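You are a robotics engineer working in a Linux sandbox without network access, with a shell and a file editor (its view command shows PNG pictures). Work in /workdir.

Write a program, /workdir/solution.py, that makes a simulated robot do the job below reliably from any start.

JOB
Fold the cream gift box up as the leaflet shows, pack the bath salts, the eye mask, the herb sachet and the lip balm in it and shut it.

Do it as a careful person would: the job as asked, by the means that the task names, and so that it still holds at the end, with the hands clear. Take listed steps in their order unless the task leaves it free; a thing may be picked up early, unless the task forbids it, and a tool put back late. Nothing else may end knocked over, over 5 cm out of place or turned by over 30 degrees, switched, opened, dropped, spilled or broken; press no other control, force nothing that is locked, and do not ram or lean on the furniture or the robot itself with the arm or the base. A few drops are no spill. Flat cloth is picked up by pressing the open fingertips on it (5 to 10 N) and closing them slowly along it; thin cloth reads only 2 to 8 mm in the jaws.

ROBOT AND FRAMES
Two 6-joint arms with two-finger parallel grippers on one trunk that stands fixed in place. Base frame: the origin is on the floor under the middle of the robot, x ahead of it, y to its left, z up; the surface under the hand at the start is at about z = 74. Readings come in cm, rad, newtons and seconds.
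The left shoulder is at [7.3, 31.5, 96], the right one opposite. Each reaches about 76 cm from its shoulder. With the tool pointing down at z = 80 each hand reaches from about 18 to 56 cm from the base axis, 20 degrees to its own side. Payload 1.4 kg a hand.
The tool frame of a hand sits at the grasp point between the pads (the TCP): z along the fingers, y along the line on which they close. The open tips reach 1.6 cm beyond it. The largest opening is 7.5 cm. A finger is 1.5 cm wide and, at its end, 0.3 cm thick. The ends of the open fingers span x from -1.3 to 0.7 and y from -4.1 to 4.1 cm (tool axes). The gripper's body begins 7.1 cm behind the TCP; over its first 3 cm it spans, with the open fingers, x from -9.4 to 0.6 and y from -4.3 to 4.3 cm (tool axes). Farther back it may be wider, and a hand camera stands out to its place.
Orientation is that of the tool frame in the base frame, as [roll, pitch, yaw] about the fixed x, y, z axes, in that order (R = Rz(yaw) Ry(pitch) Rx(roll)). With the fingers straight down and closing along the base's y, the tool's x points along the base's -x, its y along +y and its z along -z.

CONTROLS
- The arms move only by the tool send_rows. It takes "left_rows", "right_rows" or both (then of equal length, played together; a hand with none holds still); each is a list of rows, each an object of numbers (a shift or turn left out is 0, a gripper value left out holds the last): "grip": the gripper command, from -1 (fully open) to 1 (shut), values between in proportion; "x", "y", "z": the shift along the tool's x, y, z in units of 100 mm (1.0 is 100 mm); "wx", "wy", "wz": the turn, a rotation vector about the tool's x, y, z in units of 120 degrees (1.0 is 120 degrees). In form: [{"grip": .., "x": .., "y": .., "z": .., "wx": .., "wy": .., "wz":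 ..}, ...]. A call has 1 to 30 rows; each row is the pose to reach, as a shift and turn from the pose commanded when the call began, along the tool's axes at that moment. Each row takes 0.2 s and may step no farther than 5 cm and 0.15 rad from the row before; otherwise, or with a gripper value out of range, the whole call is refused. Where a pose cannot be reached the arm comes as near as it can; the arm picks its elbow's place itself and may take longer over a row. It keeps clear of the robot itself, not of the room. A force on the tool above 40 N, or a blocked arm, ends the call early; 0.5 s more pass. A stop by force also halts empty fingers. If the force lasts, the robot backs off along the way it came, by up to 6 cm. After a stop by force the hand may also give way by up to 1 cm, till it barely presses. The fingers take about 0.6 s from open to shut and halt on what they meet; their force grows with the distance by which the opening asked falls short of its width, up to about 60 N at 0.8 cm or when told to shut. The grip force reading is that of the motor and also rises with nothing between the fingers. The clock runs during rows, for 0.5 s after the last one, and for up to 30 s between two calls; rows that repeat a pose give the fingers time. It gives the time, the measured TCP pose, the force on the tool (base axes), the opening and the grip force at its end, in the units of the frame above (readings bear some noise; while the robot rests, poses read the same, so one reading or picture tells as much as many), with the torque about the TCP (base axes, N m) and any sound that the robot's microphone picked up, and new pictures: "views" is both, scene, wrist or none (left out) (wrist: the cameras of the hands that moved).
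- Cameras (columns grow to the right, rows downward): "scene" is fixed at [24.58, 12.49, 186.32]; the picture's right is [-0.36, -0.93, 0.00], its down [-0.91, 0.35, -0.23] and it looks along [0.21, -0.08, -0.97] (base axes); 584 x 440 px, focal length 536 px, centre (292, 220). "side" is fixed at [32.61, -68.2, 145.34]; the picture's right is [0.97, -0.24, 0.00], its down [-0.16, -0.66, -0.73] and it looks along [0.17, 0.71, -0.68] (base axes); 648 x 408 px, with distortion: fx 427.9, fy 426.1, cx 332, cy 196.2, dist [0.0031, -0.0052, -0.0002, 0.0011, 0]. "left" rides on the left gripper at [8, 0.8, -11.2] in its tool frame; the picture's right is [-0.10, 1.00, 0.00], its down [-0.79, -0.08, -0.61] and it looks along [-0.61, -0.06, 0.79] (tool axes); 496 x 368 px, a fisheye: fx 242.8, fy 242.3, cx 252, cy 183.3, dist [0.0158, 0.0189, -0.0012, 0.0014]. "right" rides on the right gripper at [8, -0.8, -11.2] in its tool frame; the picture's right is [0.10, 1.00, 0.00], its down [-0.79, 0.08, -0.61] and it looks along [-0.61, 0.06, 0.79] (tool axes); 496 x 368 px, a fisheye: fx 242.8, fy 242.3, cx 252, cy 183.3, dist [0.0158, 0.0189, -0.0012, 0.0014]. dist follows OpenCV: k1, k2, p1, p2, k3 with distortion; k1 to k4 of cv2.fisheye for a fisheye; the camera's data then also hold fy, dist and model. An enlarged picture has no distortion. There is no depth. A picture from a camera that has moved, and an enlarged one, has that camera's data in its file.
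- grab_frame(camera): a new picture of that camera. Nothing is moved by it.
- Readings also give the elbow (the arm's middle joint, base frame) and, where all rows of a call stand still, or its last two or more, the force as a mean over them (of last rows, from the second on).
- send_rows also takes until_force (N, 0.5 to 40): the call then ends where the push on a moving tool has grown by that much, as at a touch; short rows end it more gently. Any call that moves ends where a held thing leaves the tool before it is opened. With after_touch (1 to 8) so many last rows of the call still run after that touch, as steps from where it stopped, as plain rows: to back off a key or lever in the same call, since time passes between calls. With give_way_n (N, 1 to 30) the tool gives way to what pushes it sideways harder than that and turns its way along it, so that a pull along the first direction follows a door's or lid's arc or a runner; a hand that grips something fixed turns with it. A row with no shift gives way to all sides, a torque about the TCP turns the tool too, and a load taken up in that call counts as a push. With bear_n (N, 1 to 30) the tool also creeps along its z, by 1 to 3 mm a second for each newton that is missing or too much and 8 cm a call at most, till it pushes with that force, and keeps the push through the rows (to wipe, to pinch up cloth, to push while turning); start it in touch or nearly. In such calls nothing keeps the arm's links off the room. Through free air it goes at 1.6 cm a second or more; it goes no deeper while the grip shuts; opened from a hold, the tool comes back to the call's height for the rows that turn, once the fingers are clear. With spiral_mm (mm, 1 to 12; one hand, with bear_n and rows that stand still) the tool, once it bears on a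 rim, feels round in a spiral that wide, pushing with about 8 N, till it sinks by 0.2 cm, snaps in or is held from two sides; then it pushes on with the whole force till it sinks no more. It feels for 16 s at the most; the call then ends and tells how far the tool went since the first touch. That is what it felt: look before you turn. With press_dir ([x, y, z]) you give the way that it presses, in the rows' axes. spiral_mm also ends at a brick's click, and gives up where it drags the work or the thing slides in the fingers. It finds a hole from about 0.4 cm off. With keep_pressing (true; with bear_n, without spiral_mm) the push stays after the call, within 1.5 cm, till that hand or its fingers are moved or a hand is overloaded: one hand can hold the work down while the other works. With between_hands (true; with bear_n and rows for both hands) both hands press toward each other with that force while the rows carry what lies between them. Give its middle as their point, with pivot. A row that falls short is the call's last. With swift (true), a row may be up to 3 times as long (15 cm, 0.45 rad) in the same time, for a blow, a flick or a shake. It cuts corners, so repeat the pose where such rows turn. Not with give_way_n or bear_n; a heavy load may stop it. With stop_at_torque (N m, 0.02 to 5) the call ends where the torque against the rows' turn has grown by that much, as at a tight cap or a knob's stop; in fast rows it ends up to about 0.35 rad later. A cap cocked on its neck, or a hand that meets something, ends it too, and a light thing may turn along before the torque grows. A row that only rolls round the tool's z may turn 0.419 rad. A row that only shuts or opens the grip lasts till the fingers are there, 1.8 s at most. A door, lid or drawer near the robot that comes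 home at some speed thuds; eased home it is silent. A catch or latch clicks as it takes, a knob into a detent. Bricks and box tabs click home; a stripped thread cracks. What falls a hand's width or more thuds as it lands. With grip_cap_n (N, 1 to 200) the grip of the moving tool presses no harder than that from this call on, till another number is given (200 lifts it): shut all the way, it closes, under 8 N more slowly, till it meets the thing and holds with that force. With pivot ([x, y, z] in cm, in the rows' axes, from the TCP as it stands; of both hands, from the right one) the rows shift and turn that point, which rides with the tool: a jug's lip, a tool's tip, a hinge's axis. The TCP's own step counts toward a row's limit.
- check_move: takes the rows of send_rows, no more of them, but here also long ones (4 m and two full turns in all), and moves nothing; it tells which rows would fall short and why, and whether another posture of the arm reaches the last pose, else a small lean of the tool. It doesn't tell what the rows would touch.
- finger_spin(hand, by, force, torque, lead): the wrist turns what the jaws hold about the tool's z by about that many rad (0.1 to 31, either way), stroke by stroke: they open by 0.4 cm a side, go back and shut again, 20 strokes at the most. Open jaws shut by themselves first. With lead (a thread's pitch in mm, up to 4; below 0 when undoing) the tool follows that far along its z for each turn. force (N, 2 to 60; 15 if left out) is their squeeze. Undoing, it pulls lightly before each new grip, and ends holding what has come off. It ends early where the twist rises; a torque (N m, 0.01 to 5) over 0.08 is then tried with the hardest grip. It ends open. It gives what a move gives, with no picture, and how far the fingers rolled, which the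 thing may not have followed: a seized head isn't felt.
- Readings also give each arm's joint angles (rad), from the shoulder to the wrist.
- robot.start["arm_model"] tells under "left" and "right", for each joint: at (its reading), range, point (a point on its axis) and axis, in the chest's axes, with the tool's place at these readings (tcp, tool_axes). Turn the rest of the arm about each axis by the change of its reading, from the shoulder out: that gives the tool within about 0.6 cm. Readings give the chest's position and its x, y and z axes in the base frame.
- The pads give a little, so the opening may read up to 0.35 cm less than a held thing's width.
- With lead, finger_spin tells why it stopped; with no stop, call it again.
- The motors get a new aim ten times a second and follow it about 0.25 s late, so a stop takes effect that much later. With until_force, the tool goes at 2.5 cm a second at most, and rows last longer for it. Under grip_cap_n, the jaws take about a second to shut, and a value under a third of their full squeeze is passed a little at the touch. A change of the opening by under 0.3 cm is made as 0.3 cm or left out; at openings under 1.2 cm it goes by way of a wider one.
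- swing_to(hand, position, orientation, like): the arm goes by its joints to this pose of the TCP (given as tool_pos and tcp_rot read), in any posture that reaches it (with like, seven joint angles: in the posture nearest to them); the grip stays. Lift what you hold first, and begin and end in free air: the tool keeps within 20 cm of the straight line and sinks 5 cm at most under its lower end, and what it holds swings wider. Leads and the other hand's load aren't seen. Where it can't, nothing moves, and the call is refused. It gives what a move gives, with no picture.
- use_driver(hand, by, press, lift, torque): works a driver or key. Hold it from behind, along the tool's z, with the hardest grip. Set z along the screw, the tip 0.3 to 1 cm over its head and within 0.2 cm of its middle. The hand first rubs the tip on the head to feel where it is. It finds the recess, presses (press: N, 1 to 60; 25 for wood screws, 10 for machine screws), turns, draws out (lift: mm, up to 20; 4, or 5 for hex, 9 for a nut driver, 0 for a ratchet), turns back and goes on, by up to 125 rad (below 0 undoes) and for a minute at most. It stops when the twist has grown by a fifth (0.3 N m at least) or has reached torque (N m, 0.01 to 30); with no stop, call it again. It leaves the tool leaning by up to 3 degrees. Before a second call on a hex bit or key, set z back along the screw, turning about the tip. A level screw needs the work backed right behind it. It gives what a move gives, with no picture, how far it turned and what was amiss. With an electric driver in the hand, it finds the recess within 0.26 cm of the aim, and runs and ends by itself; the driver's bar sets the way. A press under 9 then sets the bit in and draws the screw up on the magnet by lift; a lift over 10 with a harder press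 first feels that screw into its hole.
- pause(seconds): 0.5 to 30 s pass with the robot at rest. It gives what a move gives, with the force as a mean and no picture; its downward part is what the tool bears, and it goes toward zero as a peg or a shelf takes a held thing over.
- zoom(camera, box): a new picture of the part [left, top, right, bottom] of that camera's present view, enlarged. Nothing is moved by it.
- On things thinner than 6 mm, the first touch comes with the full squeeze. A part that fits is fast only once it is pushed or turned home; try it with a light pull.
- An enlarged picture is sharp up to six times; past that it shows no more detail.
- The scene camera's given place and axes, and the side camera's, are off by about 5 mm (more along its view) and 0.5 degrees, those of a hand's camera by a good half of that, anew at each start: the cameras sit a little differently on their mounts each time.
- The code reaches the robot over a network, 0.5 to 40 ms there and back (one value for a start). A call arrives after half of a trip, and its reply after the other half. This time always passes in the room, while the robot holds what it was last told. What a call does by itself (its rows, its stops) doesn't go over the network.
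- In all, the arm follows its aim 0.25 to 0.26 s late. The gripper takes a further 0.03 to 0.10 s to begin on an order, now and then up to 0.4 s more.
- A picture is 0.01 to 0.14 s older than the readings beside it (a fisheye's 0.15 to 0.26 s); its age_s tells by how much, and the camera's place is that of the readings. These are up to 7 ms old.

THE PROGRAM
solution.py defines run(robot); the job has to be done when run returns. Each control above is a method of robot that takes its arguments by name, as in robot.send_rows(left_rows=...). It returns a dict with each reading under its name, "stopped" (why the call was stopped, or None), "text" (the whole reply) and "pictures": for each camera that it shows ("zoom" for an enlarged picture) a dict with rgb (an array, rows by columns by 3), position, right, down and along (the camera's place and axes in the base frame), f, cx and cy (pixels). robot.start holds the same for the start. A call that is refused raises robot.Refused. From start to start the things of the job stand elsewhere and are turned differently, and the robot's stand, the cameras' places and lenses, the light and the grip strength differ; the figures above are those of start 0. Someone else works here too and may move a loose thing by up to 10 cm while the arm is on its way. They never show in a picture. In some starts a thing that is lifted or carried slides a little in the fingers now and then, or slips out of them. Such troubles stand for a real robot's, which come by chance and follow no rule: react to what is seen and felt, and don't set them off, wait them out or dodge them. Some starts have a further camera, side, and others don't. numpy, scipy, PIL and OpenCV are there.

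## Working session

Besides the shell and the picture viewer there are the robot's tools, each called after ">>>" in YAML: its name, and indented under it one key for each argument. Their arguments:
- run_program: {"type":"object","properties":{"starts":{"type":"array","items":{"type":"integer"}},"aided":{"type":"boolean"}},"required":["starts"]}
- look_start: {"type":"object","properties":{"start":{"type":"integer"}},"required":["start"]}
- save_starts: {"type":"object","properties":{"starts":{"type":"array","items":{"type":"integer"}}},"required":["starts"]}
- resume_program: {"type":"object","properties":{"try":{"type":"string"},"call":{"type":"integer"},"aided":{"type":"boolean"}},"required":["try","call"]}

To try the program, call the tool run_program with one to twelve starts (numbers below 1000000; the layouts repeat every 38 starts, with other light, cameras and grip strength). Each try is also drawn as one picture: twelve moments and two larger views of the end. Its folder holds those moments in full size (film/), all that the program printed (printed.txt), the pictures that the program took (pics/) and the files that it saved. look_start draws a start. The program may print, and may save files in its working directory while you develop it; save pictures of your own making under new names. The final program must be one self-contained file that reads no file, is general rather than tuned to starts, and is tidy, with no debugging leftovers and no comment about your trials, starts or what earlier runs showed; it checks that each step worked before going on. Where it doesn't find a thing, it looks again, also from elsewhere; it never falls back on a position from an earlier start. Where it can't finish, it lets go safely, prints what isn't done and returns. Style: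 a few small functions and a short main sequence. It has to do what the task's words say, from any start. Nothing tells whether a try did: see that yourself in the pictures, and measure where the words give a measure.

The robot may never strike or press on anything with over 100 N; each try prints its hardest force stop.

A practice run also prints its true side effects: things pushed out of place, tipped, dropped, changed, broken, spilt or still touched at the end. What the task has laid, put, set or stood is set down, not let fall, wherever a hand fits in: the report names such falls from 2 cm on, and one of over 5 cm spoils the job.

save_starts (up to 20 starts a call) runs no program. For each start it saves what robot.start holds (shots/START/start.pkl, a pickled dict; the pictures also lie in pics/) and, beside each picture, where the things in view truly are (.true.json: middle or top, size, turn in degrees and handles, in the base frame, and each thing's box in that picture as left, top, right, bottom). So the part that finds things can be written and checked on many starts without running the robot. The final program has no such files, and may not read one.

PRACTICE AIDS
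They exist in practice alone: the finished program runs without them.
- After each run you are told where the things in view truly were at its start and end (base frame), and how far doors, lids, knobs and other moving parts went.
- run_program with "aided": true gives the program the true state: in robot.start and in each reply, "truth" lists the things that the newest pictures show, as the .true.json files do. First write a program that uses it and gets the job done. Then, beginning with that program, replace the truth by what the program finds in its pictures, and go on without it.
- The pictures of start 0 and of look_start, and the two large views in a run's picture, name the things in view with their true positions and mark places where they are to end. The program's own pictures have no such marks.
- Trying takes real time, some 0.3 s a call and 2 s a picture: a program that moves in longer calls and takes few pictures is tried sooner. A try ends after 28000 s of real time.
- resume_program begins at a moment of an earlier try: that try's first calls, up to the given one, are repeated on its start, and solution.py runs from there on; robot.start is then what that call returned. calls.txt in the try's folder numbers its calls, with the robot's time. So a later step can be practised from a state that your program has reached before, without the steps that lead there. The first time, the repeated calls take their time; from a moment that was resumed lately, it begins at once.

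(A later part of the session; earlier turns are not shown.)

```bash
cd /workdir; ls; ls src; cat src/pack.py
```

```text
__pycache__
old
pics
runs
shots
solution.py
src
start0
tools
v
arm.py
body.py
cam.py
dev.py
e40.py
e41.py
e42.py
e43.py
e44.py
e45.py
e50.py
e60.py
edges.py
est.py
fold.py
head.py
kin.py
m1.py
m2.py
main.py
model.py
pack.py
place.py
plan.py
see.py
watch.py


# ---------------------------------------------------------------- packing

BERTHS = list(product((-3.7, 3.7), (-2.8, 3.1)))
INSIDE = np.array([[-8.5, -7.05], [8.5, 7.4]])
SPARE = 2.6         # the jaws open by so much more than a gift's width
THINNEST = 1.3      # jaws that are closer hold no gift
CARRY_HEIGHT = TABLE + 9.0
GRASPS = [((pitch / 35) ** 2 + (roll / 8) ** 2, (camera, pitch, roll))
          for camera, pitch, roll in product((1, -1), (0, 15, 30, 42, -15), (0, 9, -9))]


def grasp(camera, pitch, roll):
    """The hand's pose in a gift's own frame, with the jaws across its width."""
    R = turn(UP, 90 - 90 * camera) @ turn([1, 0, 0], roll) @ turn([0, 1, 0], pitch) @ frame(-UP, [1, 0, 0])
    return rigid(R, R @ [0.5, 0, 0.5])


def berth_pose(name, berth, way, pitch, roll):
    """A gift in the box; it may be set down on one edge first."""
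    R = turn(UP, way) @ turn([1, 0, 0], roll) @ turn([0, 1, 0], pitch)
    return rigid(R, [*berth, CARD + np.abs(R[2]) @ GIFTS[name].size / 2])


def reach_cost(work, arm, pose, width):
    """For fingers that go down among the gifts."""
    if joint_margin(arm.hand, pose) < 0.06:
        return np.inf
    return awkward(work, arm.hand, joints_for(arm.hand, shifted(pose, 3.5 * UP)), width, work.panels({}))[0]


def plan_packing(work, name, berth):
    """The cost, the arm, its grasp and the gift's pose in the box."""
    width, options = GIFTS[name].size[1], []
    for arm, (cost, option) in product(work.arms, GRASPS):
        cost += reach_cost(work, arm, placed(work.gifts[name]) @ grasp(*option), OPEN)
        options += [(cost + (pitch / 10) ** 2 + (roll / 15) ** 2, (arm, grasp(*option), berth_pose(name, berth, way, pitch, roll)))
                    for way, pitch, roll in product((0, 180), (0, -10, 10), (0, -12, 12)) if cost < UNFIT]

    def cost(option, budget):
        pose = option[2] @ option[1]
        return stroke_cost(work, option[0], [Step(pose, width + 1, {}), Step(shifted(pose, 7 * UP), width + 1, {})], ("floor",))[0]

    best, lowest = cheapest(options, cost)
    return (lowest, *(best or (None,) * 3))


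def next_gift(work, names):
    """The plan for the first of these gifts; the berths are shared out so that the others get in, too."""
    free = [berth for berth in BERTHS if berth not in work.packed.values()]
    plans = {pair: plan_packing(work, *pair) for pair in product(names, free)}
    berths = min(permutations(free), key=lambda berths: sum(min(plans[pair][0], 20 + 10 * (pair[0] == names[0])) for pair in zip(names, berths)))
    return (*plans[names[0], berths[0]], names[0], berths[0])


def finger_room(gifts, pose, opening):
    """The least gap between the fingertips and the gifts, seen from above."""
    tips = carry(pose, plane((0.6, -0.6, -1.8), np.array([-1, 1]) * (opening / 2 + 0.2), 0).reshape(-1, 3))
    return min((np.abs(carry(inverse(placed(place)), tips)) - np.divide(GIFTS[name].size, 2))[:, :2].max(1).min()
               for name, place in gifts.items())


def roomiest(gifts, pose, width):
    """That gap at its best, and how far the hand shifts along its jaws for it; a neighbour may lie close."""
    rooms = {aside: finger_room(gifts, pose @ rigid(np.eye(3), [0, aside, 0]), min(width + SPARE, OPEN)) for aside in np.linspace(-1.1, 1.1, 23)}
    aside = max(rooms, key=lambda aside: min(rooms[aside], 1.0) - abs(aside) / 100)
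    return rooms[aside], aside


def handy(work, name):
    room, _ = roomiest(work.gifts, placed(work.gifts[name]) @ grasp(1, 0, 0), GIFTS[name].size[1])
    return room > 0.3 and grasp_cost(work, work.gifts[name]) < 2.5


def grasp_cost(work, place):
    return min(cost + reach_cost(work, arm, placed(place) @ grasp(*option), OPEN) for arm, (cost, option) in product(work.arms, GRASPS))


def plan_fetching(work, name):
    """The cost, where on the board a far or hemmed-in gift is best put, the arm and its grasp. That may be by the ends, or askew."""
    def crowded(place):
        return sum(5 * max(0.0, 7 - np.linalg.norm((other - place)[:2])) for other in work.gifts.values() if other is not here)

    def cost(option, budget):
        reach = max(reach_cost(work, option[0], placed(place) @ option[1], OPEN) for place in (here, there))
        return reach if reach > budget else reach + penalty(roomiest(work.gifts, placed(here) @ option[1], option[2])[0], 0.2, 0.6)

    here = work.gifts[name]
    there = min((np.array([*carry(work.board, [0, y, 0])[:2], *here[2:]]) for y in range(-11, 12, 2)),
                key=lambda place: grasp_cost(work, place) + crowded(place) + abs(np.linalg.norm(place - here) - 6) / 8)
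    options = product(work.arms, (90, 0, 12, -12, 24, -24), (1, -1), (15, 30, 42, 51, 58, 64, -20, -33), (0, 7, -7), (0, 1, -1))
    best, lowest = cheapest([((pitch / 35) ** 2 + (roll / 8) ** 2 + abs(aside) + (skew / 20) ** 2 * (skew < 90),
                              (arm, rigid(turn(UP, skew), [0, 0, 0.1]) @ shifted(grasp(camera, pitch, roll), [aside, 0, 0]), GIFTS[name].size[skew < 90]))
                             for arm, skew, camera, pitch, roll, aside in options], cost)
    return (lowest, name, there, *(best or (None,) * 3))


def draw_nearer(work, names):
    cost, name, there, arm, held, width = min((plan_fetching(work, name) for name in names), key=lambda plan: plan[0])
    if cost > UNFIT:
        raise Trouble(f"the {name} is out of reach")
    if pick(work, arm, name, held, width):
        set_down(work, arm, placed(there) @ held, 3.5)
        work.gifts[name] = there
        see_gift(work, hand_view(work, arm), name)


def come_over(work, arm, name, held, width):
    """Brings the open hand over a gift, following it if it has been moved. Tells whether it is there."""
    park(work, arm.partner)
    for _ in range(3):
        if reach_cost(work, arm, placed(work.gifts[name]) @ held, OPEN) > UNFIT:
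            break
        travel(work, arm, shifted(placed(work.gifts[name]) @ held, 3.5 * UP), min(width + SPARE, OPEN))
        view = hand_view(work, arm)
        if see_gift(work, view, name) < 1.5:
            see_gifts(work, view, [other for other, place in work.gifts.items() if 0 < np.linalg.norm((place - work.gifts[name])[:2]) < 10])
            return True
    return False


def close_on(arm, width, squeeze):
    """Fingertips that bear on the board don't close, so the hand eases off it. Tells whether the jaws hold that width."""
    for ease in (0, 1, 1):
        arm.press(ease * UP)
        arm.grip(0, hold=4, squeeze=squeeze)
        if arm.width < width + 0.6:
            return arm.width > THINNEST
    return False


def pick(work, arm, name, held, width):
    """Takes a gift up, unless a finger lands on something; fingers that stop short time after time have met the board.
    Tells whether it is in the hand."""
    if not come_over(work, arm, name, held, width):
        return False
    pose = placed(work.gifts[name]) @ held
    pose = pose @ rigid(np.eye(3), [0, roomiest(work.gifts, pose, width)[1], 0])
    arm.move(shifted(pose, 2.5 * UP), pace=1.0)
    arm.settle(0.12)
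    arm.move(pose, pace=0.6)
    gripped = arm.lack[2] > -0.9 - 0.2 * min(work.misses, 4)
    if gripped:
        arm.settle(0.25)
        gripped = close_on(arm, width, GIFTS[name].squeeze)
        if not gripped:
            arm.grip(min(arm.width + 1.0, OPEN))
    work.carried, work.misses = ((arm, pose), 0) if gripped else (None, work.misses + 1)
    arm.shift(3.5 * UP, pace=1.2)
    return still_held(work, arm)


def still_held(work, arm):
    if arm.width < THINNEST:
        work.carried = None
    return bool(work.carried)


def put_in(work, arm, name, held, target):
    """Carries a gift into the box, following the box if it has been moved."""
    with suppress(Trouble):
        arm.move(arm.goal @ rigid(np.eye(3), (CARRY_HEIGHT - arm.goal[2, 3]) / arm.goal[2, 2] * UP), pace=1.5)
    for _ in range(3):
        travel(work, arm, at_height(work.belief.box @ target @ held, CARRY_HEIGHT))
        view = hand_view(work, arm)
        if not still_held(work, arm):
            return
        if locate(work, [box_view(work), view]) < 2:
            return set_down(work, arm, work.belief.box @ target @ find_in_hand(view, name, held), 7.5)
    raise Trouble("the box doesn't stay in its place")


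def pack_gift(work, arm, held, target, name):
    if pick(work, arm, name, held, GIFTS[name].size[1]):
        put_in(work, arm, name, held, target)
        view = hand_view(work, arm)
        locate(work, [box_view(work), view])
        see_gift(work, view, name)
        if room_beside(work, name) < -0.5:
            seek_gifts(work, [name])


def room_beside(work, name):
    """The least gap between a gift and the box's walls; negative if it isn't within them."""
    corners = carry(inverse(work.belief.box) @ placed(work.gifts[name]), CORNERS * GIFTS[name].size)[:, :2]
    return min((corners - INSIDE[0]).min(), (INSIDE[1] - corners).min())


def pack(work):
    let_go(work)
    for attempt in range(14):
        left = [name for name in GIFTS if name not in work.packed]
        near = [name for name in left if handy(work, name)]
        if not left:
            return
        if not near:
            draw_nearer(work, left)
            continue
        arm, held, target, name, berth = with_room(work, FOR_PACKING, lambda: next_gift(work, near))
        pack_gift(work, arm, held, target, name)
        if room_beside(work, name) > -0.5:
            work.packed[name] = berth
    raise Trouble("the gifts don't get into the box")


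# ---------------------------------------------------------------- shutting

FRONT = ("front", "top", "inner", "front ear+", "front ear-")
BACK = ("back", "lid", "flap", "back ear+", "back ear-")
AJAR, NEARLY_SHUT, SHUT = 68, 82, 95    # the lid's angle while its flap is bent in, once that is behind the front wall, at the end
TUCKED = 113        # bent so far, the flap passes behind the front wall
LID_DOWN = {"back": 88, "lid": 94, "flap": 86}
SPRUNG_OPEN = ((48, 48, 62), (30, 40, 62), (14, 34, 62), (86, 80, 80))                  # the likeliest first
SWING = ((40, 36, -48, 1.3, 2.8), (58, 38, -34, 1.3, 3.9), (80, 42, -26, 1.4, 4.9),     # the back wall's and the lid's angle, the hand's
         (91, 50, -25, 2.3, 5.2), (91, 56, -25, 2.9, 5.3))                              # roll, its distance from the hinge, its push


def lowering_steps(now, spot, pitch, camera):
    """Shut fingers push on the lid right by the hinge, where they bend it least: the wings clear the ears only once the
    back wall is upright. A lid that lies too low for that is first raised by its far end."""
    back, lid, steps = now["back"], now["lid"], []
    stops = [(back, lid, min(back + lid - 122, -25), 1.8, 0)]
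    if back + lid < 65:
        stops = [(back, lid, -56, 13.5, 0), (back + 6, 59 - back, -56, 12, 0.5), (back + 10, 58 - back, -55, 1.8, 1.2)]
    stops += [(up, max(over, lid), *more) for up, over, *more in SWING if up > min(stops[-1][0] + 10, 80)]
    for back, lid, roll, lever, load in stages(*stops, by=4):
        angles = {"back": back, "lid": lid}
        panel = folded(angles)["lid"]
        steps.append(Step(rigid(rolled(roll, pitch, camera), carry(panel, [spot, 12.8 + lever, -0.05])), 0.0, angles, panel[:3, :3], load))
    return [steps[0]._replace(pose=shifted(steps[0].pose, steps[0].axes @ [0, 2, -2])), *steps]


def behind_wall(spot, pitch, camera):
    return rigid(rolled(-28, pitch, camera), [spot, 8.2, 3.7])


def before_wall(spot, pitch, camera):
    return rigid(rolled(32, pitch, camera), [spot, -8.1, 3.3])


def astride(lid, flap, lever, load, spot, pitch, camera):
    """Open jaws over the lid's edge: one fingertip lies on the lid, the other where the tuck flap is at that angle,
    so far from its crease. The jaws stay too far apart to pinch the lid."""
    panels, square = folded({"back": 87, "lid": lid, "flap": flap}), {"back": 87, "lid": lid, "flap": 90}
    upper = carry(panels["lid"], [spot, min(21.6 + 0.9 * lever, 24.2), 0])
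    lower = carry(panels["flap"], [spot, 27.6 + lever, 0])
    _, y, z = upper - lower
    pose = rigid(rolled(np.degrees(np.arctan2(z, y)), pitch, camera), (upper + lower) / 2)
    return Step(pose, np.hypot(y, z), square, folded(square)["flap"][:3, :3], load)


def choose_tucking(work, arm, steps=(), others=()):
    def cost(option, budget):
        keys = [astride(*row, *option) for row in ((AJAR, 32, 4.2, 0), (NEARLY_SHUT, TUCKED, 2.9, 4), (SHUT, 12, 3.6, 0))]
        keys += [Step(before_wall(*option), 0.0, {}), Step(shifted(keys[0].pose, [0, 2.5, 4.5]), OPEN, {})]
        return stroke_cost(work, arm, keys, ("flap", "lid", *FRONT), others)[0]

    across = steps[0].pose[0, 3] if steps else 0
    return cheapest([((pitch / (22 if pitch * camera > 0 else 16)) ** 2 + abs(spot - across) / 3, (spot, pitch, camera))
                     for spot, pitch, camera in product((0, -2, 2), (0, -12, 12, -24, 24), (1, -1))], cost)


def plan_shutting(work):
    """The cost, the arm that raises the lid, its option, and that of the other one."""
    def keys(option):
        steps = lowering_steps(work.belief.angles, *option)
        return [*steps[:2], *steps[::-3], Step(behind_wall(*option), 0.0, {"back": 87, "lid": AJAR})]

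    options = [((pitch / 25) ** 2 + abs(spot) / 5, (spot, pitch, camera)) for spot, pitch, camera in product((0, -2, 2), (0, 12, -12, 24, -24), (1, -1))]
    return share_out(work, options, keys, BACK, choose_tucking)


def swing_lid_over(work, arm, option, stop):
    """The other hand stands before the front wall: till the lid can be pressed downward, the box would slide off."""
    stand_back(work, arm)
    travel(work, arm.partner, work.belief.box @ shifted(stop, [0, -1.8, 0]), 0)
    aim(work, arm.partner)
    arm.partner.move(work.belief.box @ stop, pace=0.4)
    travel(work, arm, work.belief.box @ lowering_steps(work.belief.angles, *option)[0].pose, 0)
    aim(work, arm)
    if not sweep(work, arm, lowering_steps(work.belief.angles, *option), stuck=2.0):
        raise Trouble("the lid catches on the walls")
    arm.follow([arm.wanted] * 3, push=work.turned([0, -1.5, -6]))


def take_lid_over(work, arm, option, stop):
    """The hand from the front wall comes round onto the lid, and the other one goes behind the back wall."""
    hold = astride(AJAR, 32, 4.2, 0, *option)
    arm.shift(work.turned([0, -3.5, 1]), pace=1.2)
    arm.move(*[work.belief.box @ shifted(hold.pose, [0, *by]) for by in ((-5.5, 0.5), (-3, 6.5), (2.5, 5.5))], pace=1.5)
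    arm.grip(hold.width, hold=1)
    arm.move(*[work.belief.box @ shifted(hold.pose, [0, *by]) for by in ((2.5, 4), (1, 2), (0, 0))], pace=0.6, push=-1.0 * UP)
    work.note(arm, hold, arm.force)
    arm.partner.move(*[work.belief.box @ shifted(stop, [0, *by]) for by in ((0, 4), (2, 2.5), (2, 0))], pace=0.6)
    for name in ("back", "lid"):
        work.belief.assume(name, hold.angles[name], 2.0)
    aim(work, arm)
    arm.partner.move(work.belief.box @ stop, pace=0.4, push=work.turned([0, -1, 0]))


def tuck_in(work, arm, option):
    """The jaws bend the tuck flap in, take it down behind the front wall and let it spring against that.
    Tells whether it went in."""
    rest, deep = work.belief.angles["flap"], TUCKED + 6 * work.caution
    rows = stages((AJAR, rest - 24, 2.9, 0), (AJAR, rest, 2.9, 0), (AJAR, deep - 15, 2.9, 3.8), (AJAR, deep, 2.9, 4), by=13)
    sweep(work, arm, [astride(*row, *option) for row in rows + stages(rows[-1], (NEARLY_SHUT, deep, 2.9, 3.5), by=4)])
    tucked = arm.lack[2] > -1.1
    lid = NEARLY_SHUT if tucked else AJAR
    sweep(work, arm, [astride(lid, *row, *option)._replace(squeeze=-3) for row in ((95, 2.0, 1), (60, 1.0, 0), (15, 0.6, 0), (3, 3.6, 0))])
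    return tucked


def press_lid(work, arm, option):
    """Presses the lid down, and gives its crease time to settle. Tells by the hand's height whether it has gone home."""
    home = astride(SHUT, 12, 3.6, 0, *option)
    for force in (6, 10, 14):
        arm.move(work.belief.box @ home.pose, pace=0.5, push=-force * UP, hold=2)
        work.note(arm, home, arm.force)
        sunk = arm.lack[2] > -0.3 - force / 28
        if sunk:
            break
    work.robot.pause(seconds=2 * CREEP)
    arm.press(0 * UP)
    arm.shift(4 * UP, pace=0.7)
    return sunk


def find_sprung_open(work, before):
    """A lid that is let go springs back more or less far, and the box may have slid since it was last known."""
    withdraw(work)
    belief, near, fits = work.belief, np.arange(-12, 13, 2), []
    belief.x, belief.P = map(np.copy, before)
    view, (x, y, _, yaw) = box_view(work), belief["box"]
    for angles in SPRUNG_OPEN:
        belief.x, belief.P = map(np.copy, before)
        for name, angle in zip(LID_DOWN, angles):
            belief.assume(name, angle, 8.0)
        belief.assume("box", find_box(view, x + near, y + near, np.degrees(yaw) + range(-30, 31, 10)), [1.0, 1.0, 0.05, 0.06])
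        fits.append((fit_box(view) - 0.02 * len(fits), belief.x, belief.P))
    _, belief.x, belief.P = max(fits, key=lambda fit: fit[0])
    work.expected = {name: belief.angles[name] for name in LID_DOWN}


def lid_is_down(work):
    """Whether the box has a shut one's outline, and its lid hides the gifts."""
    withdraw(work)
    view, belief = box_view(work), work.belief
    before = belief.x.copy(), belief.P.copy()
    for name, angle in LID_DOWN.items():
        belief.assume(name, angle, 1.0)
    belief.doubt("box", [1.0, 1.0, 0, 0.04])
    lid = plane(np.arange(-6, 6.1, 0.5), np.arange(-5, 6.1, 0.5), 5.0)
    if locate(work, [view], 0.7) < 5 and view.at(view.cream, carry(belief.box, lid)).mean() > 0.7:
        work.expected = {}
        return True
    find_sprung_open(work, before)
    return False


def shut(work):
    square_ears(work)
    arm, raising, tucking = with_room(work, FOR_SHUTTING, partial(plan_shutting, work))
    before = work.belief.x.copy(), work.belief.P.copy()
    try:
        swing_lid_over(work, arm, raising, before_wall(*tucking))
        take_lid_over(work, arm.partner, tucking, behind_wall(*raising))
    except Trouble:
        find_sprung_open(work, before)
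        raise
    with suppress(Trouble):
        if tuck_in(work, arm.partner, tucking):
            press_lid(work, arm.partner, tucking)
    if not lid_is_down(work):
        raise Trouble("the tuck flap doesn't get behind the front wall")


def press_home(work):
    if work.belief.angles["lid"] < NEARLY_SHUT:
        shut(work)
    option, cost, arm = min(((*choose_tucking(work, arm), arm) for arm in work.arms), key=lambda plan: plan[1])
    if cost > UNFIT:
        raise Trouble("no hand reaches the lid")
    travel(work, arm, work.belief.box @ astride(AJAR, 25, 3.8, 0, *option).pose, OPEN)
    aim(work, arm)
    if not (press_lid(work, arm, option) and lid_is_down(work)):
        raise Trouble("the lid doesn't go home")
```

```bash
cd /workdir; cat src/arm.py; cat src/main.py; cat tools/final.py; cat tools/grips.py
```

```text
# ---------------------------------------------------------------- moving the soft arms

STIFFNESS = np.array([80.0, 80.0, 80.0, 20.0, 10.0, 10.0]) * 100      # N cm for a radian
FLEX = 0.08                                                           # unread give, as a share of the read one
DRAG_UP = np.array([5.0, 13.0, 12.0, 10.0, 9.0, 7.0]) / 1000          # how far a moving joint trails its aim
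DRAG_DOWN = np.array([5.0, 20.0, 12.0, 12.0, 9.0, 7.0]) / 1000
OPEN = 7.5
FULL_SQUEEZE = 200


class Trouble(Exception):
    pass


def in_short_steps(last, steps):
    """The same aims and openings, with more in between where a row would be too long."""
    short = []
    for aim, width in steps:
        far, angle = apart(last, aim)
        n = int(max(far / 4.6, angle / 0.145)) + 1
        short, last = short + [(between(last, aim, k / n), width) for k in range(1, n + 1)], aim
    return short


class Arm:
    """Moves a hand through true poses, allowing for its joints' offsets, friction and softness."""

    def __init__(self, robot, hand, belief):
        self.robot, self.hand, self.belief, self.partner, self.clicks = robot, hand, belief, None, 0
        self.read(robot.start)
        self.rest(self.read_pose)

    def read(self, reply):
        R = Rotation.from_euler("xyz", reply[self.hand + "_tcp_rot"]).as_matrix()
        self.read_pose = rigid(R, reply[self.hand + "_tool_pos"] + TIP * R[:, 2])
        self.width, self.force = reply[self.hand + "_width"], np.array(reply[self.hand + "_force"])
        self.clicks += reply.get("heard", "").count("click")

    def rest(self, aim):
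        """Starts afresh from where the hand is."""
        self.aim, self.lead, self.push = aim, np.zeros(6), np.zeros(6)
        self.wanted = self.q

    def relax(self):
        """After a call that ended early the robot's aim isn't known; this sets it to where the hand is."""
        self.rest(self.read_pose)
        R = self.aim[:3, :3]
        with suppress(self.robot.Refused):
            self.read(self.robot.swing_to(hand=self.hand, position=(self.aim[:3, 3] - TIP * R[:, 2]).tolist(),
                                          orientation=Rotation.from_matrix(R).as_euler("xyz").tolist()))

    def resume(self, reply):
        """A stop of the other arm has taken this one's push off, too."""
        self.read(reply)
        aim, self.aim = self.aim, self.read_pose
        if np.any(self.push):
            self.play([(between(self.aim, aim, part), None) for part in (0.4, 0.7, 1.0)])
        else:
            self.rest(self.aim)

    @property
    def q(self):
        q = joints_for(self.hand, self.read_pose)
        return q - FLEX * (joints_for(self.hand, self.aim) - q - self.lead)

    def true_pose(self, q):
        return forward(self.hand, q + self.belief[self.hand])[0]

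    @property
    def pose(self):
        return self.true_pose(self.q)

    @property
    def goal(self):
        return self.true_pose(self.wanted)

    @property
    def lack(self):
        return self.goal[:3, 3] - self.pose[:3, 3]

    def joints(self, pose):
        return joints_for(self.hand, pose) - self.belief[self.hand]

    def line(self, *poses, pace=2.5):
        """Joint readings along straight lines through the poses, pace cm a row."""
        path, start = [], self.goal
        for pose in poses:
            far, angle = apart(start, pose)
            n = int(max(far / pace, angle / min(0.11, 0.07 * pace))) + 1
            path += [self.joints(between(start, pose, k / n)) for k in range(1, n + 1)]
            start = pose
        return path

    def script(self, path, push=(0, 0, 0), width=None, hold=0):
        """Aims and openings that play a path while the push on the fingertips (N) goes over to the one given."""
        if np.any((path < JOINT_LOW - 0.03) | (path > JOINT_HIGH + 0.03)):
            raise Trouble(f"the {self.hand} arm can't reach that far")
        aims, pushes = [], np.linspace(self.push, np.pad(push, (0, 6 - len(push))), len(path) + 1)[1:]
        for q, force in zip(path, pushes):
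            self.lead = np.clip(self.lead + 6 * (q - self.wanted), np.minimum(self.lead, -DRAG_DOWN),
                                np.maximum(self.lead, DRAG_UP))
            self.wanted, self.push = q, force
            q = q + self.lead + force @ jacobian(self.hand, q) * (1 + FLEX) / STIFFNESS
            aims.append(forward(self.hand, np.clip(q, JOINT_LOW + 0.01, JOINT_HIGH - 0.01))[0])
        widths = [None] * len(aims) if width is None else np.linspace(*np.resize(width, 2), len(aims) + 1)[1:]
        steps = list(zip(aims, widths))
        return steps + steps[-1:] * hold

    def row(self, aim, width):
        to_tcp = rigid(np.eye(3), -TIP * UP)
        step = inverse(self.aim @ to_tcp) @ aim @ to_tcp
        numbers = [*step[:3, 3] / 10, *np.degrees(rotvec(step[:3, :3])) / 120]
        row = dict(zip(("x", "y", "z", "wx", "wy", "wz"), map(float, numbers)))
        return row if width is None else {**row, "grip": float(1 - 2 * width / OPEN)}

    def play(self, steps, **options):
        """Sends such a script. Where card that slides between the jaws has ended a call, the rest is sent anew."""
        slips = 0
        while steps:
            steps = in_short_steps(self.aim, steps)
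            part, steps = steps[:30], steps[30:]
            reply = self.robot.send_rows(**{self.hand + "_rows": [self.row(*step) for step in part]}, **options)
            self.read(reply)
            why = reply["stopped"] or next((why for key, why in reply.items() if "out of reach" in key), None)
            if reply["stopped"]:
                self.partner.resume(reply)
            if not why:
                self.aim = part[-1][0]
            elif "left the tool" in why and slips < 5:
                done = re.search(r"row (\d+)", why)
                self.aim, steps, slips = self.read_pose, part[int(done[1]) - 1 if done else 0:] + steps, slips + 1
            else:
                missed = np.linalg.norm(self.goal[:3, 3] - self.true_pose(joints_for(self.hand, self.read_pose))[:3, 3])
                self.relax()
                if missed > 1.5:
                    raise Trouble(f"a move was stopped: {why}")
                return

    def follow(self, path, push=(0, 0, 0), width=None, hold=0, squeeze=FULL_SQUEEZE):
        self.play(self.script(path, push, width, hold), **({} if width is None else {"grip_cap_n": squeeze}))

    def move(self, *poses, pace=2.5, **options):
        self.follow(self.line(*poses, pace=pace), **options)

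    def shift(self, by, **options):
        self.move(shifted(self.goal, by), **options)

    def settle(self, within=0.1):
        """In free air: takes up what the hand still lacks of its goal."""
        for _ in range(3):
            if np.linalg.norm(self.lack) < within:
                break
            goal, self.wanted = self.wanted, self.q
            self.lead = np.clip(joints_for(self.hand, self.aim) - self.wanted, -2 * DRAG_DOWN, 2 * DRAG_UP)
            self.follow([goal])

    def grip(self, width, **options):
        self.follow([self.wanted], push=self.push, width=width, **options)

    def press(self, force):
        """Pushes with that force (N) from where the fingertips are."""
        self.wanted, force = self.q, np.pad(force, (0, 6 - len(force)))
        self.lead = np.clip(6 * (force @ jacobian(self.hand, self.wanted)) / STIFFNESS, -DRAG_DOWN, DRAG_UP) * 0.5
        self.follow([self.wanted] * (2 + int(np.linalg.norm(force) / 3)), push=force)


# ---------------------------------------------------------------- the job

JOBS = (
    ("finding the box", survey),
    ("finding the gifts", get_ready),
    ("folding the sides up", fold_sides),
    ("folding the ears in", fold_ears),
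    ("folding the front wall up", fold_front),
    ("rolling the front wall over till its tabs click", roll_front),
    ("folding the back wall up", fold_back),
    ("folding the lid's wings and flap in", fold_lid),
    ("checking the front wall", check_front),
    ("packing the gifts", pack),
    ("shutting the lid", shut),
    ("pressing the lid home", press_home),
)


def run(robot):
    work = Work(robot)
    for done, (_, job) in enumerate(JOBS):
        try:
            persist(work, job)
        except (Trouble, robot.Refused) as trouble:
            with suppress(Trouble, robot.Refused):
                withdraw(work)
            print(f"Stopped: {trouble}. Not done: {', '.join(name for name, _ in JOBS[done:])}.")
            return
    print("The box is folded, packed and shut.")
"""final.py [out]: the single tidy file"""
import sys,py_compile,re
mods='head kin model cam est see arm body plan watch fold place pack main'.split()
src=''.join(open(f'/workdir/src/{m}.py').read() for m in mods)
src=''.join(l for l in src.splitlines(True) if not re.match(r'\s*(work\.note\(|view\.area =|SLOTS =)',l))
out=sys.argv[1] if sys.argv[1:] else '/workdir/solution.py'
open(out,'w').write(src); py_compile.compile(out,doraise=True); print(len(src.splitlines()),'lines')
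"""grips.py RUNS... : each closing on a gift"""
import pickle,glob,sys,numpy as np
rows=[]
for run in sys.argv[1:]:
  for d in sorted(glob.glob('runs/%03d_*'%int(run))):
    try: L=[r for r in pickle.load(open(d+'/log.pkl','rb'))['log'] if 'left_width' in r]
    except Exception as e: continue
    T={}
    for i,r in enumerate(L[:-2]):
        T.update({t['name']:t for t in r.get('truth',[])})
        if not i: continue
        p,nx=L[i-1],L[i+1]
        for h in('left','right'):
            if r[h+'_finger_force']>2 and p[h+'_finger_force']<1 and r[h+'_width']>1.3 and r[h+'_width']<p[h+'_width']:
                P=np.array(r[h+'_tool_pos']); g=[n for n in T if 'box' not in n and 'board' not in n and 'centre' in T[n] and np.linalg.norm(np.array(T[n]['centre'])-P)<3.5]
                if g: rows.append((d[5:],r['n'],g[0],round(r['clock']-p['clock'],1),round(nx['clock']-r['clock'],1),p[h+'_width'],r[h+'_width'],nx[h+'_width'],r[h+'_finger_force'],nx[h+'_finger_force'],round(P[2],2)))
import collections
for g in sorted({r[2] for r in rows}):
    R=[r for r in rows if r[2]==g]
    print(g,len(R),'time',np.percentile([r[3] for r in R],[0,50,100]),'force',np.percentile([r[9] for r in R],[0,10,50,90,100]))
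    for r in R:
        if abs(r[6]-r[7])>0.08: print('   ',r)
```

```bash
cd /workdir; cat src/place.py; grep -n "GIFTS *=" -A8 src/*.py | head -30; cat solution.py
```

```text
# ---------------------------------------------------------------- putting the box where the hands have room

EASY = 4.0          # a plan that costs less is good enough
DRAG_FORCE = 8.0


class NoRoom(Trouble):
    pass


@contextmanager
def supposing(work, place):
    """Lets the box stand elsewhere, in thought."""
    index, real = work.belief.index["box"], work.belief["box"]
    work.belief.x[index] = place
    yield
    work.belief.x[index] = real


def clearance(work, points, place):
    """The least by which the card is clear of things and of the trunk, and its middle behind the table's edge."""
    points = carry(placed(place), points)
    return min(gap_between(np.pad(points, ((0, 0), (0, 1))), work.things) - 1.5, points[:, 0].min() - TRUNK_FRONT - 1.5,
               points[:, 0].mean() - work.edge - 3, place[0] - work.edge - 4)


def walls_up(work):
    return [name for name in SIDES if work.belief.angles[name] > 60]


def free_places(work, liked):
    """Other places to which the box can be slid, those near the one liked or its mirror image first. A flat blank keeps its turn."""
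    here, points, places = work.belief["box"], work.card(), []
    for x, y, yaw in (liked, (liked[0], -liked[1], 180 - liked[2])):
        more = 3 * (1 - np.cos(here[3] - np.radians(yaw))) if walls_up(work) else 5 * (y > 0)
        turns = np.radians(yaw + np.arange(-45, 46, 15)) if walls_up(work) else here[3:]
        for ahead, aside, turned in product(max(-3, work.edge + 4.2 - x) + np.arange(0, 19, 3), range(-24, 13, 4), turns):
            cost = more + np.hypot(ahead, aside / 2) + 8 * (1 - np.cos(turned - np.radians(yaw))) ** 0.5
            places.append((cost, x + ahead, y + aside, here[2], here[3] + (turned - here[3] + np.pi) % (2 * np.pi) - np.pi))
    least = min(clearance(work, points, here) - 0.3, 0)
    return (place for place in np.array(sorted(places))[:, 1:] if np.linalg.norm((place - here) * [1, 1, 0, 12]) > 1.2
            and clearance(work, points, place) > 0 and all(clearance(work, points, on_way) > least for on_way in np.linspace(here, place, 12)))


def holds(work):
    """Ways to take hold of the box, with their cost: jaws on a side wall, or else a finger on the floor."""
    now = work.belief.angles
    if walls_up(work):
        return [(abs(spot) / 20 + (slant / 30) ** 2, wall_hold(name, 86, spot, slant, camera))
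                for name, spot, slant, camera in product(walls_up(work), WALL_SPOTS, (0, -20, 20), (1, -1))]
    return [((tilt / 50) ** 2 + np.hypot(*spot) / 30, Step(rigid(lean(way, tilt, way + camera), [*spot, CARD]), 0.0, now, -np.eye(3), DRAG_FORCE))
            for spot, way, tilt, camera in product(((0, 0), (0, -5), (0, 5), (5, 0)), range(0, 360, 45), (8, 25), (0, 90, -90))]


def slide(work, place):
    """Slides the box towards a place, as far as one hand can with one hold. Tells whether it is there."""
    here, gripped = work.belief["box"], bool(walls_up(work))

    def cost(option, budget):
        arm, step, part = option
        total = 0.0
        for at in np.linspace(here + part * (place - here), here, 4):
            with supposing(work, at):
                total = max(total, stroke_cost(work, arm, [step, drawn_back(step)], PANELS)[0])
            if total > min(budget, UNFIT):
                return np.inf
        return total

    best, _ = cheapest([(so_far + 6 * (1 - part), (arm, step, part)) for so_far, step in holds(work)
                        for arm in work.arms for part in (1.0, 0.6, 0.3)], cost)
    if not best:
        raise Trouble("no hand can move the box")
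    arm, step, part = best
    park(work, arm.partner)
    travel(work, arm, work.belief.box @ drawn_back(step).pose, 3.5 * gripped)
    aim(work, arm)
    here = work.belief["box"]
    arm.move(work.belief.box @ step.pose, pace=1.0)
    push = np.zeros(3) if gripped else DRAG_FORCE * (0.5 * unit((place - here)[:3] * [1, 1, 0]) - UP)
    arm.grip(0, hold=1) if gripped else arm.press(push * UP)
    held, start = inverse(work.belief.box) @ arm.goal, arm.pose
    arm.follow([arm.wanted] * 2, push=push)
    arm.move(*[placed(at) @ held for at in np.linspace(here, here + part * (place - here), 9)[1:]], pace=1.2, push=push, hold=2)
    end = arm.goal[:3, 3] + start[:3, 3] - carry(work.belief.box, held[:3, 3])
    for _ in range(2):
        arm.shift(np.clip(end - arm.pose[:3, 3], -1.5, 1.5) * [1, 1, 0], pace=0.5, push=push)
    box = arm.pose @ inverse(start) @ work.belief.box
    turned = rotvec(box[:3, :3] @ work.belief.box[:3, :3].T)[2] * gripped
    work.belief.assume("box", [*box[:2, 3], here[2], here[3] + turned], [1.0, 1.0, 0.05, 0.06])
    arm.grip(3.0, hold=1) if gripped else arm.follow([arm.wanted] * 3)
    arm.move(arm.goal @ rigid(np.eye(3), -4 * UP), pace=1.5)
    look(work, arm)
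    return part == 1 and np.linalg.norm((work.belief["box"] - place)[:2]) < 2.5


def bring(work, place):
    let_go(work)
    for attempt in range(5):
        if slide(work, place):
            return
    raise Trouble("the box doesn't get to its place")


def with_room(work, liked, plan):
    """plan() gives a cost and what is to be done; if that is too awkward where the box stands, the box is moved first."""
    for attempt in range(4):
        cost, *found = plan()
        if cost < EASY * (1 + attempt) and cost < UNFIT:
            return found
        let_go(work)
        lowest, best = min(cost - 1, UNFIT), None
        for k, place in enumerate(islice(free_places(work, liked), 200)):
            with supposing(work, place):
                lowest, best = min((lowest, best), (plan()[0], place), key=lambda pair: pair[0])
            if lowest < min(0.75 * EASY + k / 15, UNFIT) or k >= 60 and lowest < UNFIT:
                break
        if best is not None:
            bring(work, best)
        elif cost < UNFIT:
            return plan()[1:]
        else:
            break
    raise NoRoom("the hands find no room for it")
src/model.py:46:GIFTS = {"bath salts": Gift((6.6, 4.4, 2.0), 149, 8.0), "eye mask": Gift((7.0, 4.2, 1.8), 192, 7.0),
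src/model.py-47-         "herb sachet": Gift((6.4, 4.4, 1.8), 256, 5.0), "lip balm": Gift((6.2, 3.0, 2.0), 336, 7.0)}
src/model.py-48-
src/model.py-49-
src/model.py-50-def folded(angles):
src/model.py-51-    """For each panel, the map from the flat blank to the box frame at these crease angles (degrees)."""
src/model.py-52-    maps = {"floor": np.eye(4)}
src/model.py-53-    for name, (parent, at, out, _) in PANELS.items():
src/model.py-54-        if parent:
def run(robot):
    s = robot.start
    print({k: v for k, v in s.items() if k in ("heard", "stopped", "left_width", "left_finger_force", "left_force", "left_tool_pos", "left_tcp_rot")})
    print(s["text"][:300])
    r = robot.grab_frame(camera="left")
    print([t for t in r["truth"] if "sachet" in t["name"]])
```

```bash
cd /workdir; grep -n "def find_in_hand" -A32 src/*.py | cut -d- -f3- | head -60; grep -n "def set_down" -A28 src/*.py | cut -d- -f3- | head -50; grep -n "def gift_\|def find_gift\|def see_gift" src/*.py
```

```text
src/see.py:154:def find_in_hand(view, name, held):
    """The hand's pose in the frame of the gift that it holds, which may have slid or tilted between the pads."""
    image, pose = gift_image(view, name), view.arm.pose

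    def slid(x, z, pitch):
        return held @ rigid(turn([0, 1, 0], 10 * pitch), [x, 0, z])

    def score(by):
        return gift_fit(view, image, pose @ inverse(slid(*by)), GIFTS[name].size) / view.scale(pose[:3, 3]) ** 2 - 1.5 * np.log1p(np.square(by) / 0.25).sum()

    return slid(*climb(score, np.zeros(3), 0.6)[1])
src/plan.py:253:def set_down(work, arm, pose, height):
    """Comes down from that height, sets a gift down, lets go of it and rises again."""
    arm.move(shifted(pose, height * UP), shifted(pose, 3 * UP), pace=1.0)
    arm.settle(0.15)
    arm.move(shifted(pose, 0.8 * UP), pace=0.5)
    arm.settle(0.15)
    arm.move(pose, pace=0.4, push=-1.5 * UP, hold=1)
    arm.press(0 * UP)
    arm.grip(min(arm.width + 1.3, OPEN), hold=1)
    work.carried = None
    arm.shift(height * UP, pace=1.2)


def put_back(work):
    """A gift that is still in a hand goes back to where it was taken."""
    if work.carried:
        arm, pose = work.carried
        with suppress(Trouble):
            travel(work, arm, shifted(pose, 3.5 * UP))
        set_down(work, arm, pose, 3.5)


def withdraw(work):
    """Both hands let go, draw back and go to their parking places."""
    put_back(work)
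    arms, work.holder = sorted(work.arms, key=lambda arm: arm is work.holder), None
    for arm in arms:
        if gaps_to_panels(hand_balls(arm.pose, arm.width), work.panels({})).min() < 5:
            with suppress(Trouble):
src/see.py:123:def gift_image(view, name):
src/see.py:132:def gift_fit(view, image, pose, size):
src/see.py:137:def find_gift(view, name, ground):
src/watch.py:135:def see_gifts(work, view, names):
src/watch.py:150:def see_gift(work, view, name):
```

```bash
cd /workdir; cat src/see.py
```

```text
# ---------------------------------------------------------------- reading the creases' angles

TRUST = 1.5         # how much the likely angles count against the pictures


def lineage(name):
    return [name] + lineage(PANELS[name][0]) if name else []


def covered(image, outlines_in_pixels):
    """The sum of an image over the area within the outlines."""
    mask = np.zeros(image.shape, np.uint8)
    for uv in outlines_in_pixels:
        cv2.fillPoly(mask, [np.round(np.clip(uv, -4000, 4000) * 8).astype(np.int32)], 1, shift=3)
    return cv2.mean(image, mask)[0] * cv2.countNonZero(mask)


def agreement(view, poses, moved):
    """How well a picture bears the panels out: by the card within their outline, and by the edges of the moved ones."""
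    eye = view.camera()[:3, 3]
    uv = view.pixels(place_points(poses[EDGE_PANEL], EDGE_POINT))
    area = covered(view.card, [uv[EDGE_PANEL == k] for k in range(len(poses))]) / view.scale(poses[0, :3, 3]) ** 2
    T, out = np.tile(poses[EDGE_PANEL[moved]], (2, 1, 1)), np.tile(EDGE_OUT[moved], (2, 1))
    flat = np.vstack([EDGE_POINT[moved] + face * UP for face in (-CARD / 2, CARD / 2)])
    points = place_points(T, flat)
    seen = (view.shows(points) & (first_hits(poses, eye, place_points(T, flat + 0.12 * out)) > 1)).reshape(2, -1)
    uv = view.pixels(points)
    along = (view.pixels(place_points(T, flat + 0.1 * np.cross(UP, out))) - uv) * 10
    length, slope = np.linalg.norm(along, axis=1) + 1e-6, sample(view.slope, uv)
    across = (np.abs(slope[:, 0] * along[:, 1] - slope[:, 1] * along[:, 0]) - 2 * np.abs((slope * along).sum(1))) / length
    weight = (seen / np.maximum(seen.sum(0), 1)).ravel() * length / view.scale(points)
    within = view.pixels(place_points(T, flat - 0.6 * out))
    breadth = np.abs(((within - uv) * along[:, ::-1]) @ [1, -1]) / length / view.scale(points)
    return area + weight @ (np.tanh(np.maximum(across, 0) / 0.03) - 0.25 - breadth * (1 - sample(view.cream, within)))


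def climb(score, start, spread, rounds=12):
    """The best point near a start, found by drawing ever more narrowly round the best ones so far."""
    random, tried = np.random.default_rng(0), [(score(start), np.array(start))]
    shape = np.diag(np.square(spread) * np.ones(len(start)))
    for _ in range(rounds):
        tried += [(score(x), x) for x in random.multivariate_normal(tried[0][1], shape, 8 * len(start))]
        tried.sort(key=lambda pair: -pair[0])
        shape = 0.3 * shape + np.cov([x for _, x in tried[:3 * len(start)]], rowvar=False)
    return tried[0]


def read_creases(belief, views, likely):
    """Turns these creases, in thought, from their likely angles to where the pictures agree best with them."""
    names = [name for name in CREASES if name in likely]
    expected = np.array([likely[name] for name in names], float)
    moved = np.array([bool(set(names) & set(lineage(name))) for name in PANELS])[EDGE_PANEL]

    def score(angles):
        poses = belief.box @ np.array(list(folded({**belief.angles, **dict(zip(names, angles))}).values()))
        return sum(agreement(view, poses, moved) for view in views) - TRUST * np.log1p(((angles - expected) / 6) ** 2).sum()

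    alone = np.eye(len(names))
    against_next = [one - other for (name, one), (child, other) in product(zip(names, alone), repeat=2) if PANELS[child][0] == name]
    best = expected
    for way in [*alone, *against_next] * min(len(names), 2):
        best = max([best] + [angles for by in range(-120, 121, 3) if np.all(np.abs((angles := best + by * way) - 48) < 64)], key=score)
    for name, angle in zip(names, climb(score, best, 5.0, 4 * min(len(names), 3))[1]):
        belief.assume(name, angle, 2.0)


# ---------------------------------------------------------------- finding things

LEAFLET = np.array([21.0, 9.65, 26.5])      # it stands like a tent: half its width, half its depth, its height
PAPER = (0.2, 0.0)
CORNERS = np.array(list(product((-0.5, 0.5), repeat=3)))


def plane(xs, ys, z):
    return np.stack(np.meshgrid(xs, ys, [z], indexing="ij"), -1)[:, :, 0]


def table_edge(view):
    """How far ahead the table begins: the clearest line across the picture. The nearest ones may be the robot's trunk, and count for less."""
    xs = np.arange(TRUNK_FRONT, 44, 0.2)
    points = plane(xs, np.arange(-60, 50, 0.5), TABLE)
    shown = view.shows(points.reshape(-1, 3)).reshape(len(xs), -1)
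    colour = np.log(sample(view.pic["rgb"], view.pixels(points)) + 10.0)
    steps = [np.linalg.norm(np.median(step[both], 0)) if both.sum() > 20 else 0.0 for step, both in zip(colour[4:] - colour[:-4], shown[4:] & shown[:-4])]
    return xs[2 + np.argmax(np.where(xs[2:-2] < TRUNK_FRONT + 4, 0.22 * np.tanh(np.divide(steps, 0.22)), steps))]


def table_tint(view, edge):
    """The table's colour as this camera shows it."""
    points = plane(edge + np.arange(3, 32), np.arange(-55, 55), TABLE).reshape(-1, 3)
    chroma = view.at(view.chroma, points)[view.shows(points)]
    return np.median(chroma[np.argsort(chroma[:, 0])][len(chroma) // 10:len(chroma) * 3 // 10], 0)


def best_place(view, image, points, weights, xs, ys, turns, z=TABLE):
    """Where a thing's weighted points show best in an image, and how well (1 at most)."""
    def score(place):
        return view.at(image, carry(placed([*place[:2], z, np.radians(place[2])]), points)) @ weights / np.abs(weights).sum()

    starts = sorted((max(product(xs, ys, [yaw]), key=score) for yaw in turns), key=score)[-3:]
    found, (x, y, yaw) = max((climb(score, start, [1.5, 1.5, 6]) for start in starts), key=lambda pair: pair[0])
    return found, np.array([x, y, z, np.radians(yaw)])


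def find_box(view, xs, ys, turns):
    poses = np.array(list(folded(view.belief.angles).values()))[EDGE_PANEL[::3]]
    points = np.vstack([place_points(poses, (EDGE_POINT + out * EDGE_OUT)[::3]) for out in (-2.0, -0.5, 0.5)])
    return best_place(view, view.card, points, np.repeat([1, 1, -1], len(poses)), xs, ys, turns)[1]


def find_leaflet(view, edge):
    """The room that the leaflet takes up."""
    face = [[x, v - 1, v] for x, v in product(np.linspace(-0.96, 0.96, 14), np.linspace(0.03, 0.97, 10))]
    beside = [[x, -1.08, 0] for x in np.linspace(-1, 1, 30)] + [[x, v - 1, v] for x, v in product((-1.04, 1.04), np.linspace(0, 1, 10))]
    _, place = best_place(view, view.coloured(PAPER, (0.06, 0.05)) - view.table, np.array(face + beside) * LEAFLET,
                          np.repeat([1, -1], [len(face), len(beside)]), edge + np.arange(39, 78, 3), range(-45, 25, 4), range(-130, -49, 10))
    balls = np.array([[x, side * (1 - v), v] for x, side, v in product(np.linspace(-1, 1, 11), (1, -1), np.linspace(0.04, 1, 7))])
    return np.pad(carry(placed(place), balls * (LEAFLET - 1.5)), ((0, 0), (0, 1)), constant_values=2.6)


def gift_image(view, name):
    """1 where a picture has a gift's colour, less for the glare on its top, and -1 for the table, the board or the card."""
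    along, across = np.moveaxis(view.chroma @ turn(UP, GIFTS[name].hue)[:2, :2], 2, 0)
    own = np.clip((along - 0.11 - 2.2 * np.abs(across)) / 0.08, 0, 1)
    usual = np.percentile(np.append(view.light[view.table > 0.5], 128), 90)
    glare = np.clip(10 * (view.light / usual - 1.05), 0, 1) * (view.chroma[..., 0] < 0.17)
    return (own + (1 - own) * (0.3 * glare - (1 - glare) * view.coloured((0.17, 0.0), (0.28, 0.09)))).astype(np.float32)


def gift_fit(view, image, pose, size):
    """The number of pixels of a gift's colour within its outline at that pose, less that of the ground."""
    return covered(image, [cv2.convexHull(view.pixels(carry(pose, CORNERS * np.subtract(size, 0.08))).astype(np.float32))])


def find_gift(view, name, ground):
    """Where a picture shows a gift, if it does. ground(x, y) is the height of what it would lie on."""
    image, size = gift_image(view, name), np.array(GIFTS[name].size)
    points = plane(np.arange(12, 84, 0.5), np.arange(-55, 60, 0.5), TABLE + 2)
    colour = cv2.blur(np.maximum(2 * view.at(image, points) - 1, 0), (9, 9))
    x, y, _ = points.reshape(-1, 3)[colour.argmax()]
    z = ground(x, y) + size[2] / 2
    whole = size[0] * size[1] * view.scale([x, y, z]) ** 2

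    def score(place):
        return gift_fit(view, image, placed(place), size) / whole - 0.015 * (place[2] - z) ** 2 - 0.3 * (place[2] - z) ** 4

    share, place = max((climb(score, (x, y, z, yaw), (0.8, 0.8, 0.5 if view.arm else 0.001, 0.4), 16) for yaw in (0, 1, 2)), key=lambda pair: pair[0])
    view.area = share, colour.max()
    return place if share > 0.25 and colour.max() > 0.05 else None


def find_in_hand(view, name, held):
    """The hand's pose in the frame of the gift that it holds, which may have slid or tilted between the pads."""
    image, pose = gift_image(view, name), view.arm.pose

    def slid(x, z, pitch):
        return held @ rigid(turn([0, 1, 0], 10 * pitch), [x, 0, z])

    def score(by):
        return gift_fit(view, image, pose @ inverse(slid(*by)), GIFTS[name].size) / view.scale(pose[:3, 3]) ** 2 - 1.5 * np.log1p(np.square(by) / 0.25).sum()

    return slid(*climb(score, np.zeros(3), 0.6)[1])
```

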